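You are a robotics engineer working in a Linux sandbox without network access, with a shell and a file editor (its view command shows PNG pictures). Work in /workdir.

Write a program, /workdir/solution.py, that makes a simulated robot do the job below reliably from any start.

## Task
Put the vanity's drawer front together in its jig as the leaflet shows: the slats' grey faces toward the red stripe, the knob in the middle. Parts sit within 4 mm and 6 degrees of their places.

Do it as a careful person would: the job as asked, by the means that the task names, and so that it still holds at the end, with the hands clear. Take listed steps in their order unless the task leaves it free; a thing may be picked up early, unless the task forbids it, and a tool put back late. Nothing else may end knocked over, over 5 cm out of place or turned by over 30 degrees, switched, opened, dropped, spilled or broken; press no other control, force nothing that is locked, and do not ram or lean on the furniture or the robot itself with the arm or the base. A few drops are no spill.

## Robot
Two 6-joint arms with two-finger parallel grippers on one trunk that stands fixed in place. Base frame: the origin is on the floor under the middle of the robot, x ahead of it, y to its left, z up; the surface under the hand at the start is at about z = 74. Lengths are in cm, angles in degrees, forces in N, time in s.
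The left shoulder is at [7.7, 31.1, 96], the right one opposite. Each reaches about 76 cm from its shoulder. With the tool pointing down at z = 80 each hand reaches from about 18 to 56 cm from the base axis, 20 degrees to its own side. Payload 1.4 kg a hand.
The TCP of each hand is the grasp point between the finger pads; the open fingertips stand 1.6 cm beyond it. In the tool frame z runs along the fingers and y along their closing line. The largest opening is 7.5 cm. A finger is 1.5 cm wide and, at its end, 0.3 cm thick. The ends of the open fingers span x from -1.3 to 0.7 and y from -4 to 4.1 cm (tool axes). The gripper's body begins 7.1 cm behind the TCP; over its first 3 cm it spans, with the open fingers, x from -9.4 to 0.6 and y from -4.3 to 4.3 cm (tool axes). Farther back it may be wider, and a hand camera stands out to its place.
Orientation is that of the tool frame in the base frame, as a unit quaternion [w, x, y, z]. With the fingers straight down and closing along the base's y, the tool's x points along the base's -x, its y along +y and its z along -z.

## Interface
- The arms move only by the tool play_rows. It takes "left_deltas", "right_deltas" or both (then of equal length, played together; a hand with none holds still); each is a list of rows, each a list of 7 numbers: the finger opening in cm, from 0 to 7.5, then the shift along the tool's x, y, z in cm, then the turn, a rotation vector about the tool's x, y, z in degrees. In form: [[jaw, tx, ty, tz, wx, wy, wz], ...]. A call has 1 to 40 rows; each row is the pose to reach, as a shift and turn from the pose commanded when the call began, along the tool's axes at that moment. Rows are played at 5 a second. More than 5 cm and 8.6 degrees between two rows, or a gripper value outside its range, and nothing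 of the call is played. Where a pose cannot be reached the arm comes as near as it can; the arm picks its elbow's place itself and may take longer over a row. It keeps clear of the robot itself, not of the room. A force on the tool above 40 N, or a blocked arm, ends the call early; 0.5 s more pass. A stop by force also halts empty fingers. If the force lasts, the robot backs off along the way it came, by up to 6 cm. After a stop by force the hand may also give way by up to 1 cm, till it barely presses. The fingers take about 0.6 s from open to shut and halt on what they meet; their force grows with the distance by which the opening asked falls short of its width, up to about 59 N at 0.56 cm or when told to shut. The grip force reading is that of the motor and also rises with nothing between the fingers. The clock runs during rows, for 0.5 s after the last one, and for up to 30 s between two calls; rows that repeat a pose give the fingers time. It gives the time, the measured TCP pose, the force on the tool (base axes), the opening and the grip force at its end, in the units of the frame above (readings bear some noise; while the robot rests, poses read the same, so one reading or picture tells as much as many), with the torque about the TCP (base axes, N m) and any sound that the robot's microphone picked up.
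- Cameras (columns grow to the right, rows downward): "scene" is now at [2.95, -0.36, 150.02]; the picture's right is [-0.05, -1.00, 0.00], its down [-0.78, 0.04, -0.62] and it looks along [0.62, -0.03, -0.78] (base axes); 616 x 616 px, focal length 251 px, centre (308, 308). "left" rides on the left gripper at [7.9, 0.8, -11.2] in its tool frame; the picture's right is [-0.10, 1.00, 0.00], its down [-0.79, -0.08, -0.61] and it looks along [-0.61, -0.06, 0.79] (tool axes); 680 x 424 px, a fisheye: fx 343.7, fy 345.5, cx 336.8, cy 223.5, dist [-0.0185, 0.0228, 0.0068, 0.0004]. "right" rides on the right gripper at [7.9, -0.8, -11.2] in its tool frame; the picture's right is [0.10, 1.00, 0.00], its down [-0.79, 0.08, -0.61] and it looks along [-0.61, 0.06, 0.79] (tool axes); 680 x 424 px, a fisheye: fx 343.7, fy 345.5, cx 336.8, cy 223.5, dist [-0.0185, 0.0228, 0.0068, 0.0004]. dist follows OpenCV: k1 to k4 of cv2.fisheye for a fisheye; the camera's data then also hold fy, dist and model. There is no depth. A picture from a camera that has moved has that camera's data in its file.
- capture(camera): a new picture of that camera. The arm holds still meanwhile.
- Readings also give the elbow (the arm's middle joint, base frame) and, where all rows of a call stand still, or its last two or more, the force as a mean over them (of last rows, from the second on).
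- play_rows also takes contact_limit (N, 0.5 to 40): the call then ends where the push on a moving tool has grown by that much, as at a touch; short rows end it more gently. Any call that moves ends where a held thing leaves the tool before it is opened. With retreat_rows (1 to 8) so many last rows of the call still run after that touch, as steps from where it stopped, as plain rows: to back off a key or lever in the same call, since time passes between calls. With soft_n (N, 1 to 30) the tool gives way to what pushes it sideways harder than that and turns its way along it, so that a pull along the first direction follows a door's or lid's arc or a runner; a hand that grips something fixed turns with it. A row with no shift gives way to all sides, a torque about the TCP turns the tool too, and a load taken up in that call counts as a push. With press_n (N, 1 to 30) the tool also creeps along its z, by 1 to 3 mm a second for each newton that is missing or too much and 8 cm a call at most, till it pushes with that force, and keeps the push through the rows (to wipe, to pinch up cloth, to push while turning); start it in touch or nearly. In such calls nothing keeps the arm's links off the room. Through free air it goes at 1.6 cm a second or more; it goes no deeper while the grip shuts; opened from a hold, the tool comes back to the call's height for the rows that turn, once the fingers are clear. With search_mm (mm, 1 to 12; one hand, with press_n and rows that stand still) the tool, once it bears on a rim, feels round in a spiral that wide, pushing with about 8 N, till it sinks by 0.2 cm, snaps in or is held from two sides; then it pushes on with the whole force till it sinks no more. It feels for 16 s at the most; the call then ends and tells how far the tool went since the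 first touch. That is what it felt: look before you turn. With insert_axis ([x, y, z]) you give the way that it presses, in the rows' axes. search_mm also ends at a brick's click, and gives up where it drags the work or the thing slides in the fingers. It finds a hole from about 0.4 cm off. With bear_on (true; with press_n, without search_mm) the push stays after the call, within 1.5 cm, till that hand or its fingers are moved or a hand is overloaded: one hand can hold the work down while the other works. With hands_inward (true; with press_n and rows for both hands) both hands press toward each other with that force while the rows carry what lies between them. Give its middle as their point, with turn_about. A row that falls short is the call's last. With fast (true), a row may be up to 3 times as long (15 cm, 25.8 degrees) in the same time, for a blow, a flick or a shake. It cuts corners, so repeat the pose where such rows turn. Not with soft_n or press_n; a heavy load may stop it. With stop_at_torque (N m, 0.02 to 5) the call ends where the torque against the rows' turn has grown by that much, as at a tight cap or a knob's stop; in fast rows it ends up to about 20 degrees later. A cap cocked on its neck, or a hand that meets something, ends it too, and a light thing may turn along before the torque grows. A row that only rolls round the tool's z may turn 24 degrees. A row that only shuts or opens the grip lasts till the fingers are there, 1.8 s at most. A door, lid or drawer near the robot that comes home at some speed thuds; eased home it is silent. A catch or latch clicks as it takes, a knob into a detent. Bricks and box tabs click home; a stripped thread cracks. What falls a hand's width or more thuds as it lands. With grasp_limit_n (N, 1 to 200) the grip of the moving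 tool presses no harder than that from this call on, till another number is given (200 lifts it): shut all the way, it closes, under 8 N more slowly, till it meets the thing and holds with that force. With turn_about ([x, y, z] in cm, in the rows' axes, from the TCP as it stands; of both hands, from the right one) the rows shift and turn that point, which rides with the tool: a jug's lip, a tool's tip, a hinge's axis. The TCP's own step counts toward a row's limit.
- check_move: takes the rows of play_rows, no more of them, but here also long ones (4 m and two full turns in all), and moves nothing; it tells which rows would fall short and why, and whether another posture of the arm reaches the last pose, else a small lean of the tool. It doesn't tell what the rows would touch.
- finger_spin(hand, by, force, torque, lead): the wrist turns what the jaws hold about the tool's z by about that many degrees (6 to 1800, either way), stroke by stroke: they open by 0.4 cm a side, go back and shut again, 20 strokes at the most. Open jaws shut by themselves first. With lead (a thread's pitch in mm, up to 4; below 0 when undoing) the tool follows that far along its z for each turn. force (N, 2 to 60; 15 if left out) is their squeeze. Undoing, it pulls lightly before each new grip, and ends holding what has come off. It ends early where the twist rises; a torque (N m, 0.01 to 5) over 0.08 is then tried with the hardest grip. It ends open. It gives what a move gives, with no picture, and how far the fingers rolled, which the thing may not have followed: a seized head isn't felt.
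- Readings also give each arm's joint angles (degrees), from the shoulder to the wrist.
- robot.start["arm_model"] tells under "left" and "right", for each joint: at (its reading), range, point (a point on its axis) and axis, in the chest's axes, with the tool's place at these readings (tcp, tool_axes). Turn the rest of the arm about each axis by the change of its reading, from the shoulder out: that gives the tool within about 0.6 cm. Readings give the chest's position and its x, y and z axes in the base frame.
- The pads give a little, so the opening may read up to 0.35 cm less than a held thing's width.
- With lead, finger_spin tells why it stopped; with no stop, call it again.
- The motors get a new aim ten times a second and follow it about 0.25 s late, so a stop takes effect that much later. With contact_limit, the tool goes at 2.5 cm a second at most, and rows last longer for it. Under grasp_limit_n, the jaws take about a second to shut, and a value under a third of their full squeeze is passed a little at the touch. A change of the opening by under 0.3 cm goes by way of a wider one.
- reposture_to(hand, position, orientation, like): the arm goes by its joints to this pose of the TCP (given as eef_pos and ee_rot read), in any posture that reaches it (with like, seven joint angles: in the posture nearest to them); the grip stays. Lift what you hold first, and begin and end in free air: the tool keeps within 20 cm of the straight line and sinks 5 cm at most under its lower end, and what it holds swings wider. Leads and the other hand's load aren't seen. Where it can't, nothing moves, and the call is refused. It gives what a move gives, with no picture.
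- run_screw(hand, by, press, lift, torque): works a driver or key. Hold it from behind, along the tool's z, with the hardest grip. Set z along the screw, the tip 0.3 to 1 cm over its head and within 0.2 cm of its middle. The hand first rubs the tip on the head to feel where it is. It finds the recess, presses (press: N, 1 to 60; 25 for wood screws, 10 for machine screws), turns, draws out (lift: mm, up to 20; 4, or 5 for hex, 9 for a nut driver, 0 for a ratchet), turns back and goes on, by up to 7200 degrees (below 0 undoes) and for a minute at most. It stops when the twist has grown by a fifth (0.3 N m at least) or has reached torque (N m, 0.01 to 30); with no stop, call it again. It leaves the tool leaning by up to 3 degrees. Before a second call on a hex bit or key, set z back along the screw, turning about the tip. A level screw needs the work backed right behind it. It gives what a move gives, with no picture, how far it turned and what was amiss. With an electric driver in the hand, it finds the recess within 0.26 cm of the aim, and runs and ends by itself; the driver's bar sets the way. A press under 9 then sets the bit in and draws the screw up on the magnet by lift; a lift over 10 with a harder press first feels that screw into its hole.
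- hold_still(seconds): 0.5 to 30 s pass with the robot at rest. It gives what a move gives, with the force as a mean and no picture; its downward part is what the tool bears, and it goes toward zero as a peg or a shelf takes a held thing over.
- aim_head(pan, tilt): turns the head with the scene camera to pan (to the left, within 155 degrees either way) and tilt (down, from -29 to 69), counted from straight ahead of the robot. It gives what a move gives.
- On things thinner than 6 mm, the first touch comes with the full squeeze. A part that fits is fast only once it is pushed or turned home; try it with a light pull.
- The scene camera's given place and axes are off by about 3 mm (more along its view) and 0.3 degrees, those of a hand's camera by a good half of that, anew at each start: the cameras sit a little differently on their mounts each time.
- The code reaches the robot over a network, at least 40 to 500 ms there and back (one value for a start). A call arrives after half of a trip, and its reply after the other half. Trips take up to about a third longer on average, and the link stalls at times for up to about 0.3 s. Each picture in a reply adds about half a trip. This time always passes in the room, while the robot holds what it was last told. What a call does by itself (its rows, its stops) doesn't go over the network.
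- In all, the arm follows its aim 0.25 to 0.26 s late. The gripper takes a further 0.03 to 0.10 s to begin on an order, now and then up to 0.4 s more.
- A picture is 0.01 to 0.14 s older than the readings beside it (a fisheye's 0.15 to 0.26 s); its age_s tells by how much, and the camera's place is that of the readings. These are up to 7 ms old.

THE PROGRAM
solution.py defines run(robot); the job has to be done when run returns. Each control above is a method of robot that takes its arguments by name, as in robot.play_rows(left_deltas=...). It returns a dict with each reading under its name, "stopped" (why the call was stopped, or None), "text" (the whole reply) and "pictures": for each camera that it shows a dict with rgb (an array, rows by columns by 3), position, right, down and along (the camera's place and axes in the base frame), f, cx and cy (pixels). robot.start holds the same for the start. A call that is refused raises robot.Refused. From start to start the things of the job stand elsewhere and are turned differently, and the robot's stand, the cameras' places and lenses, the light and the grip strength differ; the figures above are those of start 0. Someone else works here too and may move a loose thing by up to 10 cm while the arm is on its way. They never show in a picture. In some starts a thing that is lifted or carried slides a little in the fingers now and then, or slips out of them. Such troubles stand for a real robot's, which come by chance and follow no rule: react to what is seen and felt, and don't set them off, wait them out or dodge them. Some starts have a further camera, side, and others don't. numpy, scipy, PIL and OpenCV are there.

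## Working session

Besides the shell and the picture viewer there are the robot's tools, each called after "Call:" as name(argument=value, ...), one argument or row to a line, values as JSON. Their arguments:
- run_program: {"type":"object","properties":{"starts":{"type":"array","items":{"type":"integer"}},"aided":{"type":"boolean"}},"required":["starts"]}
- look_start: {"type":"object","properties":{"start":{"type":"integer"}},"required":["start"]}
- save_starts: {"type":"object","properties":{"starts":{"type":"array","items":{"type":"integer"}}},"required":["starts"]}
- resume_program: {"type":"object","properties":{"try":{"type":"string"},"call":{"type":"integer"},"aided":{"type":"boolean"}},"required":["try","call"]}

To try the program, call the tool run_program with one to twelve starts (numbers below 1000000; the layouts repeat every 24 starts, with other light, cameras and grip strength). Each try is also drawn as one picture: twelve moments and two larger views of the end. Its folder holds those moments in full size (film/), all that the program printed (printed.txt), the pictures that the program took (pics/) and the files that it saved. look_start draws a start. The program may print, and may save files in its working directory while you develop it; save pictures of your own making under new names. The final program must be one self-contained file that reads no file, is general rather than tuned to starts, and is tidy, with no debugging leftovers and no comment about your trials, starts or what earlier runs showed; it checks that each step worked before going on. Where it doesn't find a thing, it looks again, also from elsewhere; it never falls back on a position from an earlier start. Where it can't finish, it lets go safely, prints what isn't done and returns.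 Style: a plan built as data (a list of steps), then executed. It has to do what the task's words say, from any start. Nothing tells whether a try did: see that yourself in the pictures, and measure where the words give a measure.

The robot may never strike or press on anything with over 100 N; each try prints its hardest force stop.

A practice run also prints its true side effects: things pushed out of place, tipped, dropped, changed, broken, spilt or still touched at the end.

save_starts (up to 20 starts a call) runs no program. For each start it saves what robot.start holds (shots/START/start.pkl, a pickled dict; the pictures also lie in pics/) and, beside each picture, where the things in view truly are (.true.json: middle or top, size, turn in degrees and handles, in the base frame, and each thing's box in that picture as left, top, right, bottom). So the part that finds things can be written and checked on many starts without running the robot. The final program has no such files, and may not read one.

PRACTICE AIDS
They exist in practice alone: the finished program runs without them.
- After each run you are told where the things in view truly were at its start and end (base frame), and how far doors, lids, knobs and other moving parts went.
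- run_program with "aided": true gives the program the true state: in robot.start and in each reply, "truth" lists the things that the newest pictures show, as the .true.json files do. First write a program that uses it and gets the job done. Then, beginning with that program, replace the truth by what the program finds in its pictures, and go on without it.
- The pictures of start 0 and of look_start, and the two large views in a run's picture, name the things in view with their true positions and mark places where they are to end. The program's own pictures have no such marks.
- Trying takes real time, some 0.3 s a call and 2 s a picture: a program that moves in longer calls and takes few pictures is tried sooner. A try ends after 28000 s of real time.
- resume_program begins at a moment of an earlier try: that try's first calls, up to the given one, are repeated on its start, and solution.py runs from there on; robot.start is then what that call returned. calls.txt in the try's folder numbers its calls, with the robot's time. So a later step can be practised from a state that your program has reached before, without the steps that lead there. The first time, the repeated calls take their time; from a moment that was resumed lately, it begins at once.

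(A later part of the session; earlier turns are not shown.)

View /workdir/v/a.jpg

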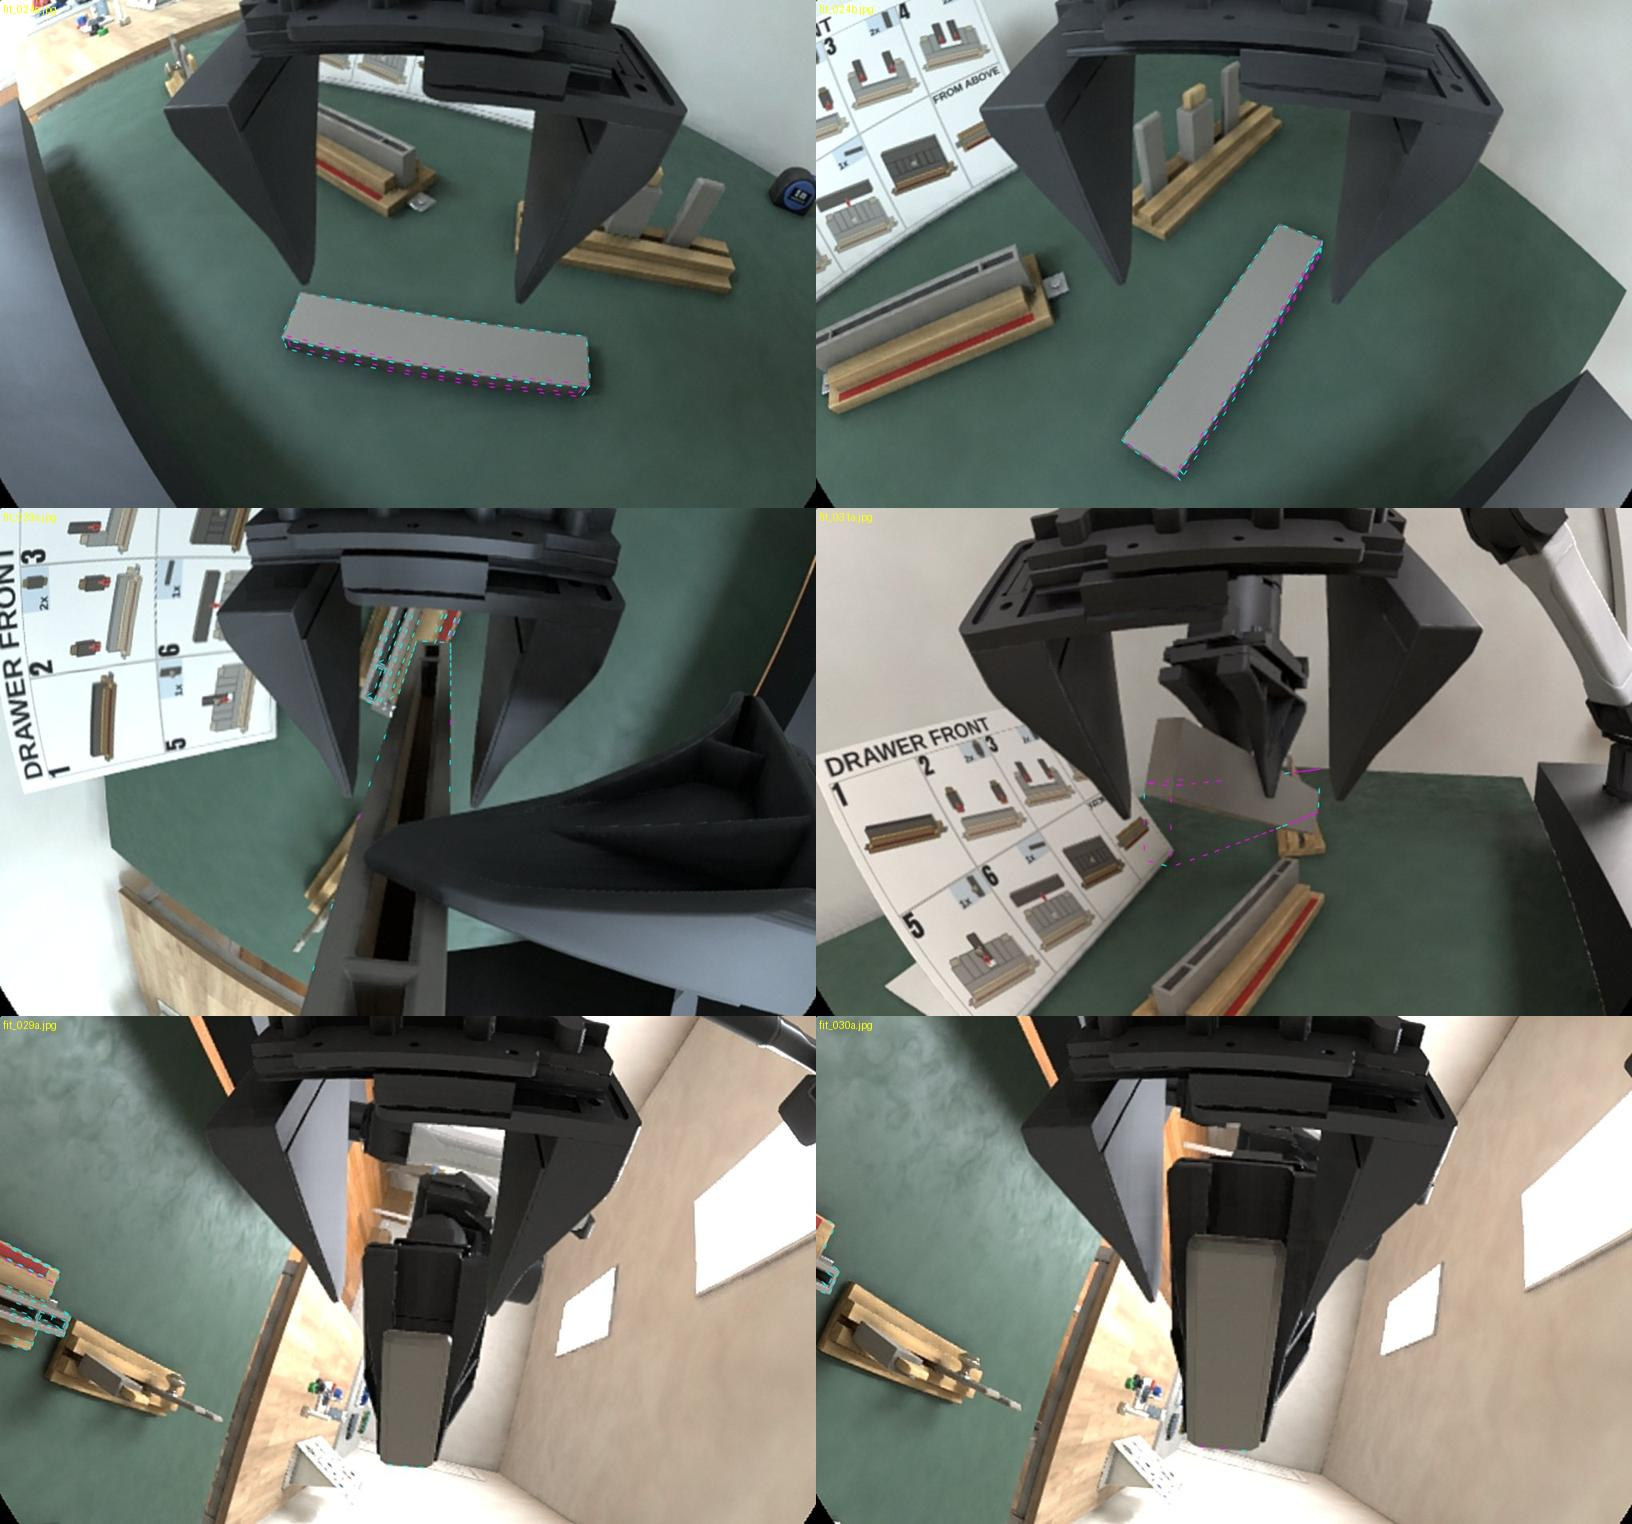

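```bash
cd /workdir; ls; ls dev; wc -l dev/p*.py; cat dev/build.py
```

```text
dev
pics
runs
shots
solution.py
start0
v
G.json
build.py
calfit31.pkl
calfit44.pkl
calfit47.pkl
calib.py
cams.pkl
corr.py
dbg.py
ed.py
ex_base.py
kin.py
layouts.pkl
load.py
mont.py
old1
old2
p1_geom.py
p1b_shapes.py
p2_view.py
p3_find.py
p4_arm.py
p5_holds.py
p6_bench.py
p7_job.py
rec.sh
resid.py
scan.py
shapes_par.py
show.sh
states.py
t_body.py
t_cal.py
t_cal2.py
t_cal3.py
t_ekf.py
t_fall.py
t_find.py
t_holds.py
t_ik.py
t_knob.py
t_meet.py
t_reach.py
t_reach2.py
t_reach3.py
t_reach4.py
t_reach5.py
t_slide.py
x_body.py
x_cal.py
x_drop.py
x_fric.py
x_log.py
  151 dev/p1_geom.py
   52 dev/p1b_shapes.py
  298 dev/p2_view.py
  159 dev/p3_find.py
  249 dev/p4_arm.py
   89 dev/p5_holds.py
  179 dev/p6_bench.py
  407 dev/p7_job.py
 1584 total
import glob,sys
parts=sorted(glob.glob('dev/p[0-9]*.py'))
extra=sys.argv[1:]
src=''.join(open(f).read() for f in parts+extra)
open('solution.py','w').write(src)
compile(src,'solution.py','exec')
print(parts+extra,len(src.splitlines()))
```

```bash
cd /workdir; cat dev/p1_geom.py dev/p1b_shapes.py dev/p2_view.py
```

```text
import copy
import functools
import itertools
from collections import namedtuple

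import cv2
import numpy as np
from scipy.linalg import block_diag
from scipy.spatial import ConvexHull
from scipy.spatial.transform import Rotation

# ---------------------------------------------------------------- poses
# A pose is a 4 x 4 matrix. Lengths are in cm and angles in degrees. A twist is
# a shift and a rotation vector, both along the axes of the pose that it moves.


def rot(vector):
    return cv2.Rodrigues(np.radians(np.asarray(vector, float)))[0]


def rotvec(matrix):
    return Rotation.from_matrix(matrix[:3, :3]).as_rotvec(degrees=True)


def pose(shift=(0, 0, 0), turn=(0, 0, 0)):
    out = np.eye(4)
    out[:3, :3], out[:3, 3] = rot(turn), shift
    return out


def inv(a):
    out = np.eye(4)
    out[:3, :3], out[:3, 3] = a[:3, :3].T, -a[:3, :3].T @ a[:3, 3]
    return out


def twist(a):
    return np.r_[a[:3, 3], rotvec(a)]


def untwist(numbers):
    return pose(numbers[:3], numbers[3:])


def shifted(place, by):
    return pose(by) @ place


def apply(a, points):
    return np.asarray(points, float) @ a[:3, :3].T + a[:3, 3]


def apply_each(poses, points):
    return points @ poses[:, :3, :3].transpose(0, 2, 1) + poses[:, None, :3, 3]


def unit(v):
    return v / np.maximum(np.linalg.norm(v, axis=-1, keepdims=True), 1e-9)


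def angle_about(axis, a, b):
    """The turn about an axis that takes the direction a toward b."""
    return np.degrees(np.arctan2(np.cross(a, b) @ axis, (a * b).sum(-1) - (a @ axis) * (b @ axis)))


def corner(a, b, opposite):
    """The angle between the sides a and b of a triangle, or NaN if there is no such triangle."""
    with np.errstate(invalid="ignore"):
        return np.degrees(np.arccos((a ** 2 + b ** 2 - opposite ** 2) / (2 * a * b)))


def tool_pose(point, heading=0.0, pitch=0.0):
    """Fingers down, the camera facing along heading, then leant forward by pitch."""
    return pose(point, (0, 0, heading)) @ pose(turn=(0, 180 - pitch, 0))


# ---------------------------------------------------------------- shapes
# Every thing has x across it (its front is at -x), y along it and z up.

TABLE, WOOD, RED, GREY, SHADED, DARK, BACKDROP, METAL, HAND = range(9)


class Shape:
    """Convex pieces, with their edges cut into short segments."""

    def __init__(self, pieces, step=1.3):
        self.corners = [np.asarray(points, float) for points, _ in pieces]
        planes, paints, ends, normals, self.first = [], [], [], [], []
        for points, (_, paint) in zip(self.corners, pieces):
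            hull = ConvexHull(points).equations
            faces = hull[np.unique(hull.round(5) + 0.0, axis=0, return_index=True)[1]]
            self.first.append(len(planes))
            planes += list(faces)
            paints += [paint(face[:3]) if callable(paint) else paint for face in faces]
            on_face = np.abs(points @ faces[:, :3].T + faces[:, 3]) < 1e-4
            for i, j in itertools.combinations(range(len(points)), 2):
                shared = np.flatnonzero(on_face[i] & on_face[j])
                length = np.linalg.norm(points[i] - points[j])
                if len(shared) == 2 and length > 0.38 and paints[-1] < METAL:
                    cuts = np.linspace(points[i], points[j], max(round(length / step), 3 if length > 2.5 else 1) + 1)
                    ends += list(zip(cuts[:-1], cuts[1:]))
                    normals += [faces[shared, :3]] * (len(cuts) - 1)
        self.planes, self.paints = np.array(planes), np.array(paints)
        self.ends, self.normals = np.reshape(ends, (-1, 2, 3)), np.reshape(normals, (-1, 2, 3))
        self.points = np.vstack(self.corners)
        self.low, self.high = self.points.min(0), self.points.max(0)

    def cast(self, origin, rays):
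        """How far each ray runs before it meets the shape, and the face that it meets."""
        reach, face = np.full(len(rays), np.inf), np.zeros(len(rays), int)
        with np.errstate(divide="ignore", invalid="ignore"):
            slabs = (np.array([self.low, self.high])[:, None] - origin) / rays
            near = np.flatnonzero(slabs.min(0).max(1) <= slabs.max(0).min(1))
            slope = rays[near] @ self.planes[:, :3].T
            run = -(self.planes[:, :3] @ origin + self.planes[:, 3]) / slope
        entering, leaving = np.where(slope < 0, run, -np.inf), np.where(slope >= 0, run, np.inf)
        for a, b in zip(self.first, self.first[1:] + [len(self.planes)]):
            enter = entering[:, a:b].max(1)
            hit = (enter < leaving[:, a:b].min(1)) & (enter > 0) & (enter < reach[near])
            reach[near[hit]] = enter[hit]
            face[near[hit]] = a + entering[hit, a:b].argmax(1)
        return reach, face

    def clearance(self, points):
        """About how far each point is from the shape; below 0 inside it."""
        return np.maximum.reduceat(points @ self.planes[:, :3].T + self.planes[:, 3], self.first, axis=1).min(1)

    def skin(self, count):
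        """Up to so many points strewn evenly over the surface, and the face of each."""
        dice = np.random.default_rng(0)
        triangles = np.vstack([points[ConvexHull(points).simplices] for points in self.corners])
        areas = np.linalg.norm(np.cross(triangles[:, 1] - triangles[:, 0], triangles[:, 2] - triangles[:, 0]), axis=1)
        chosen = np.searchsorted(np.cumsum(areas), (np.arange(count) + 0.5) / count * areas.sum())
        points = np.einsum("nk,nkd->nd", dice.dirichlet((1, 1, 1), count), triangles[chosen])
        points = points[self.clearance(points) > -1e-4]
        return points, np.abs(points @ self.planes[:, :3].T + self.planes[:, 3]).argmin(1)


def box(xs, ys, zs):
    return np.array(list(itertools.product(xs, ys, zs)), float)


def bevelled(thickness, width, height, bevel):
    half = np.array([thickness, width, height]) / 2
    return np.vstack([box(*[(-h, h) for h in half - bevel * (1 - axis)]) for axis in np.eye(3)])


def rings(*sections):
    """Points of a round piece about the x axis; each section is (x, radius)."""
    angles = np.arange(10) * np.pi / 5
    return np.array([(x, radius * np.cos(a), radius * np.sin(a)) for x, radius in sections for a in angles])


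HEIGHT, SLAT_WIDTH, RAIL_HEIGHT = 9.8, 3.2, 4.5
STRIP_FLOOR, RAIL_TOP, GROOVE_FLOOR = 1.2, 5.93, 4.03


def jig_pieces():
    """The jig with the bottom rail in it: base, stripe, groove floor, cleats, walls, ends, webs and tabs."""
    base, top = 1.43, RAIL_TOP
    pieces = [(box((-4, 4.05), (-12.5, 12.5), (0, base)), WOOD),
              (box((-3.78, -2.93), (-11, 11), (base, base + 0.02)), RED),
              (box((-0.42, 0.42), (-11.46, 11.46), (base, GROOVE_FLOOR)), DARK)]
    for s in (-1, 1):
        pieces += [(box((s * 1.04, s * 2.87), (-11, 11), (base, 3.19)), WOOD),
                   (box((s * 0.42, s * 1.02), (-11.9, 11.9), (base, top)), lambda n, s=s: DARK if n[0] * s < -0.9 else GREY),
                   (box((-0.42, 0.42), (s * 11.46, s * 11.9), (base, top)), lambda n, s=s: DARK if n[1] * s < -0.9 else GREY),
                   (box((-0.42, 0.42), (s * 8.12, s * 8.57), (base, top)), lambda n: GREY if n[2] > 0.5 else DARK),
                   (box((-1.2, 1.2), (s * 12.5, s * 15), (0, 0.3)), METAL)]
    return pieces


@functools.lru_cache(None)
def hand_shape(opening):
    """The gripper's body, its camera and its fingers, all with some margin, in the tool's axes."""
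    pieces = [box((-9.4, 1.2), (-5.5, 5.5), (-19, -6.8)), box((6, 11), (-2.8, 2.8), (-14.7, -9.6))]
    sections = [(1.6, -0.7, 0.9, 0.35), (-1.75, -3.9, 1.05, 0.8), (-3.5, -5.7, 1.1, 1.5), (-7.3, -5.7, 1.2, 2.7)]
    for side in (-1, 1):
        slices = [box((near, far), side * (opening / 2 + np.array([-0.08, thick])), (z,)) for z, near, far, thick in sections]
        pieces += [np.vstack(pair) for pair in zip(slices, slices[1:])]
    return Shape([(points, HAND) for points in pieces])


@functools.lru_cache(None)
def hand_points(opening):
    return np.vstack([hand_shape(opening).points, hand_shape(opening).skin(1500)[0]])


def board(face):
    return bevelled(0.8, SLAT_WIDTH, HEIGHT, 0.16), lambda n: WOOD if n[0] > 0.5 else face


SHAPES = {
    "jig": Shape(jig_pieces()),
    "strip": Shape([(box((-3.5, 3.5), (-12.5, 12.5), (0, STRIP_FLOOR)), WOOD)]
                   + [(box((s * 0.45, s * 2.0), (-12.5, 12.5), (STRIP_FLOOR, 2.6)), WOOD) for s in (-1, 1)]),
    "slat": Shape([board(GREY)]),
    "knob slat": Shape([board(SHADED), (rings((-0.4, 1.0), (-1.9, 0.7)), METAL),
                        (rings((-1.8, 0.9), (-2.1, 1.55), (-2.6, 1.6), (-3.25, 0.8)), METAL)]),
    "stile": Shape([(box((-1, 1), (-1.9, 1.9), (-3, 3)), GREY), (bevelled(0.84, 2.86, HEIGHT, 0.16), WOOD)]),
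    "top rail": Shape([(box((-1, 1), (-11.9, 11.9), (-RAIL_HEIGHT / 2, RAIL_HEIGHT / 2)), GREY),
                       (box((-0.42, 0.42), (-11.46, 11.46), (-RAIL_HEIGHT / 2 - 0.02, -RAIL_HEIGHT / 2)), DARK)]),
}


# ---------------------------------------------------------------- pictures

TABLE_Z = 74.0
# log(R/G), log(B/G) of each material and their spread, with the table's green as the reference
TINTS = {TABLE: (-0.19, -0.13, 0.05), WOOD: (0.22, -0.42, 0.085), RED: (0.85, -0.25, 0.2), GREY: (0.04, -0.07, 0.05)}


class Thing:
    """A pose relative to a parent, with a shape if it can be seen."""

    def __init__(self, shape=None, local=np.eye(4), parent=None, name=""):
        self.shape, self.local, self.parent, self.name = shape, local.copy(), parent, name
        self.covariance = None

    @property
    def world(self):
        return self.local if self.parent is None else self.parent.world @ self.local

    def lineage(self):
        return [self] + (self.parent.lineage() if self.parent else [])

    def clearance(self, points):
        return self.shape.clearance(apply(inv(self.world), points)).min()

    def fixed(self):
        """A copy that stays where this thing is now."""
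        return Thing(self.shape, self.world)

    def attach(self, parent):
        self.local, self.parent = self.world if parent is None else inv(parent.world) @ self.world, parent


def camera_pose(picture):
    out = pose(picture["position"])
    axes = np.array([picture["right"], picture["down"], picture["along"]], float).T
    out[:3, :3] = Rotation.from_matrix(axes).as_matrix()
    return out


class View:
    """A picture, its lens, and for each pixel how likely each material is."""

    def __init__(self, picture, camera=None, blinds=()):
        self.camera, self.blinds = camera or Thing(local=camera_pose(picture)), list(blinds)
        self.focal = np.array([picture["f"], picture.get("fy", picture["f"])])
        self.centre = np.array([picture["cx"], picture["cy"]]) - 0.5
        self.dist = picture.get("dist")
        self.rgb = np.asarray(picture["rgb"], np.float32)
        self.size = np.array(self.rgb.shape[1::-1])
        logs = np.log(cv2.GaussianBlur(self.rgb, (0, 0), 0.7) + 4)
        tint = logs[..., [0, 2]] - logs[..., [1]]
        green = (tint[..., 0] < -0.09) & (tint[..., 1] < -0.02) & (logs[..., 1] > 3.4)
        self.table_level = np.median(logs[green, 1]) if green.sum() > 2000 else 4.1
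        if green.sum() > 2000:
            tint -= np.clip(np.median(tint[green], axis=0) - TINTS[TABLE][:2], -0.12, 0.12).astype(np.float32)
        self.level = logs[..., 1] - self.table_level
        odds = np.zeros(self.rgb.shape[:2] + (METAL,), np.float32)
        for paint, (red, blue, spread) in TINTS.items():
            odds[..., paint] = (1 + ((tint - np.float32([red, blue])) ** 2).sum(2) / spread ** 2 / 4) ** -3
        odds /= odds.sum(2, keepdims=True) + 1e-4
        white = np.clip((self.level - 0.7) / 0.25, 0, 0.75)
        odds[..., BACKDROP] = np.maximum(odds[..., TABLE], odds[..., GREY] * white)
        odds[..., GREY] *= 1 - white
        odds[..., SHADED] = np.maximum(odds[..., GREY], np.clip((-0.4 - self.level) / 0.4, 0, 1))
        odds[..., GREY] *= np.clip((self.level + 0.35) / 0.3, 0.1, 1)
        odds[..., DARK] = np.clip((0.35 - self.level) / 0.4, 0.05, 1)
        self.odds, self.earlier_odds = odds, 0 * odds

    def bend(self, angle):
        return angle * (1 + sum(k * angle ** (2 * i + 2) for i, k in enumerate(self.dist)))

    def pixels(self, points):
        """Where points of the base frame show in the picture."""
        local = apply(inv(self.camera.world), points)
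        if self.dist is None:
            return local[..., :2] / np.maximum(local[..., 2:], 0.1) * self.focal + self.centre
        off_axis = np.linalg.norm(local[..., :2], axis=-1, keepdims=True) + 1e-9
        angle = np.minimum(np.arctan2(off_axis, local[..., 2:]), 1.5)
        return local[..., :2] / off_axis * self.bend(angle) * self.focal + self.centre

    def rays(self, pixels):
        flat = (np.asarray(pixels, float) - self.centre) / self.focal
        local = np.c_[flat, np.ones(len(flat))]
        if self.dist is not None:
            radius = np.linalg.norm(flat, axis=1) + 1e-9
            angle = np.interp(radius, self.bend(np.linspace(0, 1.5, 300)), np.linspace(0, 1.5, 300))
            local = np.c_[flat * (np.sin(angle) / radius)[:, None], np.cos(angle)]
        return unit(local) @ self.camera.world[:3, :3].T

    def inside(self, pixels, margin=3):
        return ((pixels > margin) & (pixels < self.size - 1 - margin)).all(-1)

    def cast(self, pixels, things):
        """What the model puts at these pixels: distance, material, normal and index of the thing."""
        origin, rays = self.camera.world[:3, 3], self.rays(pixels)
        reach = np.where(rays[:, 2] < -0.01, (TABLE_Z - origin[2]) / np.minimum(rays[:, 2], -0.01), 1e4) + 1.0
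        paint, normal, owner = np.full(len(rays), BACKDROP), np.tile([0, 0, 1.0], (len(rays), 1)), np.full(len(rays), -1)
        for index, thing in enumerate(list(things) + self.blinds):
            at = thing.world
            run, face = thing.shape.cast(apply(inv(at), origin), rays @ at[:3, :3])
            hit = run < reach
            reach[hit], paint[hit], owner[hit] = run[hit], thing.shape.paints[face[hit]], index
            normal[hit] = thing.shape.planes[face[hit], :3] @ at[:3, :3].T
        return reach, paint, normal, owner


def sample(image, pixels):
    flat = pixels.reshape(len(pixels), -1, 2).astype(np.float32)
    layers = [cv2.remap(np.ascontiguousarray(image[..., i:i + 4]), flat, None, cv2.INTER_LINEAR,
                        borderMode=cv2.BORDER_REPLICATE).reshape(*pixels.shape[:-1], -1)
              for i in range(0, image.shape[2], 4)]
    return np.concatenate(layers, axis=-1)


# ---------------------------------------------------------------- fitting shapes to pictures

NARROW, WIDE = (9, 4, 3), (24, 10, 4)  # how many pixels away edges are sought, round by round


class Edges:
    """The edge segments that a view should show, and the steps in colour found near each."""

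    PEAKS = 4

    def __init__(self, view, things, fitted, radius):
        self.view, origin = view, view.camera.world[:3, 3]
        ends, owner, source = [], [], []
        for index, thing in enumerate(things):
            if thing in fitted:
                shape = thing.shape
                facing = np.einsum("nkd,nd->nk", shape.normals, apply(inv(thing.world), origin) - shape.ends[:, 0]) > 0
                sharp = np.einsum("nd,nd->n", shape.normals[:, 0], shape.normals[:, 1]) < 0.5
                shown = np.flatnonzero((facing.sum(1) == 1) | (facing.all(1) & sharp))
                ends.append(apply(thing.world, shape.ends[shown]))
                owner += [index] * len(shown)
                source += list(shown)
        ends, owner, source = np.vstack(ends), np.array(owner, int), np.array(source, int)
        tips, points = view.pixels(ends), ends.mean(1)
        middle, span = view.pixels(points), tips[:, 1] - tips[:, 0]
        normal = unit(span[:, ::-1] * (1, -1))
        keep = view.inside(middle, 5) & (np.linalg.norm(span, axis=1) > 1.2)
        points, owner, source, middle, span, normal = (a[keep] for a in (points, owner, source, middle, span, normal))

        offsets = (-4, -1, 1, 4)
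        reach, paint, facet, _ = (a.reshape(len(offsets), len(points), *a.shape[1:]) for a in view.cast(
            np.vstack([middle + k * normal for k in offsets]), things))
        own = np.linalg.norm(points - origin, axis=1)
        slack = 0.25 + 4 * own / view.focal[0]
        keep = (reach[1:3].max(0) > own - 0.5 * slack) & (np.abs(reach[1:3] - own).min(0) < 1.5 * slack)
        keep &= (reach[1:3].min(0) > own - 3 * slack) & (paint.max(0) < METAL)
        same = (paint[1] == paint[2]) | np.isin(paint[1:3], (GREY, SHADED)).all(0)
        apart = np.abs(reach[1] - reach[2]) > 2 * slack
        keep &= ~same | apart | ((facet[1] * facet[2]).sum(1) < 0.75)
        self.points, self.owner, self.source = points[keep], owner[keep], source[keep]
        self.middle, self.normal, self.paint = middle[keep], normal[keep], paint[1:3, keep]
        self.trust = np.where(same[keep], 0.15, np.where((self.paint == DARK).any(0), 0.4, 1.0))
        self.trust *= np.minimum(1, np.linalg.norm(span[keep], axis=1) / 8)
        self.shift, self.strength = np.zeros((2, len(self.points), self.PEAKS))
        if len(self.points):
            self._search(span[keep], radius)

    def _search(self, span, radius):
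        steps = np.arange(-radius - 3, radius + 3.1, 0.5)
        grid = (self.middle[:, None, None] + steps[None, :, None, None] * self.normal[:, None, None]
                + np.linspace(-0.4, 0.4, 6)[None, None, :, None] * span[:, None, None])
        colour, odds = sample(self.view.rgb, grid).mean(2), sample(self.view.odds, grid).mean(2)
        rows = np.arange(len(grid))
        change = colour[:, 8:-4] - colour[:, 4:-8]
        light = change.mean(2)
        step = np.sqrt(light ** 2 + 3 * ((change - light[..., None]) ** 2).sum(2)) / (colour[:, 6:-6].mean(2) + 30)
        match = 1.0
        for side, (near, far) in enumerate(((slice(2, -10), slice(-12)), (slice(10, -2), slice(12, None)))):
            paint, other = self.paint[side], self.paint[1 - side]
            there = np.maximum(odds[rows, near, paint], odds[rows, far, paint])
            backdrop = 0.35 - 0.15 * odds[rows, far, other]
            match = match * np.maximum(0.04 + there, np.where(paint == BACKDROP, 1, 0)[:, None] * backdrop)
        left, here, right = step[:, :-2], step[:, 1:-1], step[:, 2:]
        score = np.where((here >= left) & (here > right), (match * step ** 2 / (step ** 2 + 0.09 ** 2))[:, 1:-1], 0)
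        exact = steps[7:-7] + 0.25 * (left - right) / np.minimum(left - 2 * here + right, -1e-9)
        best = np.argsort(-score, axis=1)[:, :self.PEAKS]
        self.strength = np.take_along_axis(score, best, 1)
        self.shift = np.where(self.strength > 0, np.take_along_axis(exact, best, 1), 0)

    def slopes(self, things, free):
        """Pixels that each segment moves across itself for each component of each free twist."""
        nudge = 0.02 * np.eye(3)
        across = np.stack([((self.view.pixels(self.points + d) - self.middle) * self.normal).sum(1) for d in nudge], 1)
        across /= 0.02
        out = []
        for thing in free:
            carried = np.array([thing in other.lineage() for other in things], float)[self.owner]
            sign = carried - (thing in self.view.camera.lineage())
            local = across @ thing.world[:3, :3] * sign[:, None]
            out += [local, np.radians(np.cross(apply(inv(thing.world), self.points), local))]
        return np.hstack(out)

    def support(self, index):
        """The share of a thing's edges that the picture bears out, and how much edge there is to judge by."""
        mine = self.owner == index
        found = ((np.abs(self.shift) < 1.6) & (self.strength > 0.1)).any(1)
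        return (self.trust * found)[mine].sum() / max(self.trust[mine].sum(), 1e-6), self.trust[mine].sum()


def evidence(views, things, thing):
    """How strongly the views speak for this thing being just where it is: edges on its outline, none on its faces."""
    total = 0.0
    for view in views:
        edges = Edges(view, things, [thing], 3)
        total += edges.trust @ np.log(0.25 + (edges.strength * np.exp(-0.5 * (edges.shift / 0.9) ** 2)).sum(1) / 0.2)
        pixels, paint = face_pixels(view, things, thing, 3)
        steps = [sample(view.level[..., None], (pixels + d)[None]) - sample(view.level[..., None], (pixels - d)[None])
                 for d in 1.5 * np.eye(2)] if len(pixels) else np.zeros((2, 1, 0, 1))
        total -= 0.06 * np.sum((np.hypot(*steps)[0, :, 0] > 0.1) & (paint == GREY))
    return total


def face_pixels(view, things, thing, step):
    """A grid of pixels that should show the thing, away from its edges, and their materials."""
    corners = np.clip(view.pixels(apply(thing.world, thing.shape.points)), 0, view.size - 1)
    columns, rows = (np.arange(low, high + 1, step) for low, high in zip(corners.min(0), corners.max(0)))
    pixels = box(columns, rows, [0])[:, :2]
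    _, paint, normal, owner = view.cast(pixels, things)
    face = np.where(owner == things.index(thing), normal @ (1, 3, 7) + 20 * paint, -99).reshape(len(columns), -1)
    inner = (cv2.morphologyEx(face, cv2.MORPH_GRADIENT, np.ones((3, 3))) < 1e-6) & (face > -99)
    keep = inner.ravel() & (paint < METAL) & view.inside(pixels, 0)
    return pixels[keep], paint[keep]


def covered(view, things, thing):
    """The share of the pixels that should show this thing that do have its colour."""
    pixels, paint = face_pixels(view, things, thing, 4)
    column, row = pixels.round().astype(int).T
    return np.sum(view.odds[row, column, np.where(paint == GREY, SHADED, paint)] > 0.3) / (len(pixels) + 1)


def fit(views, things, free, fitted, radii, priors=None):
    """Moves the free things till their edges lie on those of the views; returns how well each thing is borne out.

    Each free thing comes with the spread of its twist: six numbers, or a root of the covariance."""
    priors = {thing: (priors or {}).get(thing, thing.local.copy()) for thing in free}
    spread = block_diag(*[s if np.ndim(s) == 2 else np.diag(np.maximum(s, 1e-4)) for s in free.values()])
    dice = np.random.default_rng(0)
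    for radius in radii:
        edges = [Edges(view, things, fitted, radius) for view in views]
        slopes = np.vstack([e.slopes(things, free) for e in edges]) @ spread
        shift, strength, trust = (np.concatenate([getattr(e, key) for e in edges]) for key in ("shift", "strength", "trust"))
        drift = np.linalg.solve(spread, np.concatenate([twist(inv(priors[thing]) @ thing.local) for thing in free]))

        def weigh(moves, blur):
            return strength * np.exp(-0.5 * ((shift - (moves @ slopes.T)[..., None]) / blur) ** 2)

        def merit(moves, blur):
            return (trust * np.log(0.05 + weigh(moves, blur).sum(-1))).sum(-1) - 0.5 * ((moves + drift) ** 2).sum(-1)

        def settle(move, blurs):
            for blur in blurs:
                share = weigh(move, blur)
                share /= 0.05 + share.sum(1, keepdims=True)
                weight = trust / blur ** 2
                normal = slopes.T @ (slopes * (weight * share.sum(1))[:, None]) + np.eye(len(spread))
                move = np.linalg.solve(normal, slopes.T @ (weight * (share * shift).sum(1)) - drift)
            return move

        moves = [settle(np.zeros(len(spread)), np.geomspace(radius / 2, 0.8, 8))]
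        if radius > 4:
            moves.append(settle(np.zeros(len(spread)), (1.5, 1.2, 1, 0.8, 0.8)))
            narrow = np.linalg.cholesky(np.linalg.inv(
                slopes.T @ slopes / max(len(slopes), 1) * len(spread) / (0.6 * radius) ** 2 + np.eye(len(spread))))
            trials = dice.standard_normal((300, len(spread))) @ narrow.T
            moves += [settle(move, (2.5, 2, 1.6, 1.2, 1, 0.8)) for move in trials[np.argsort(-merit(trials, 2.5))[:10]]]
        move = moves[int(np.argmax(merit(np.array(moves), 0.9)))]
        for thing, step in zip(free, (spread @ move).reshape(-1, 6)):
            thing.local = thing.local @ untwist(step)
    found = weigh(move, 0.9).sum(1)
    known = slopes.T @ (slopes * (0.15 * trust * found / (found + 0.05))[:, None]) + np.eye(len(spread))
    for thing, rows in zip(free, spread.reshape(len(free), 6, -1)):
        thing.covariance = rows @ np.linalg.solve(known, rows.T)
    edges = [Edges(view, things, fitted, 3) for view in views]
    support = {}
    for index, thing in enumerate(things):
        share, amount = np.array([e.support(index) for e in edges]).T
        support[thing] = float(share @ amount / (amount.sum() + 1.0))
    return support


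def best_fit(views, things, thing, guesses, prior=None):
    """Fits a thing from each guess and keeps what the views speak for most; returns how well that is borne out.

    A guess is a pose to begin at, its spread, the radii of the search and a head start in evidence."""
    results = []
    for start, spread, radii, head_start in guesses:
        thing.local = start
        support = fit(views, things, {thing: spread}, [thing], radii, {thing: start if prior is None else prior})[thing]
        results.append((evidence(views, things, thing) + head_start, thing.local, support))
    _, thing.local, support = max(results, key=lambda result: result[0])
    return support
```

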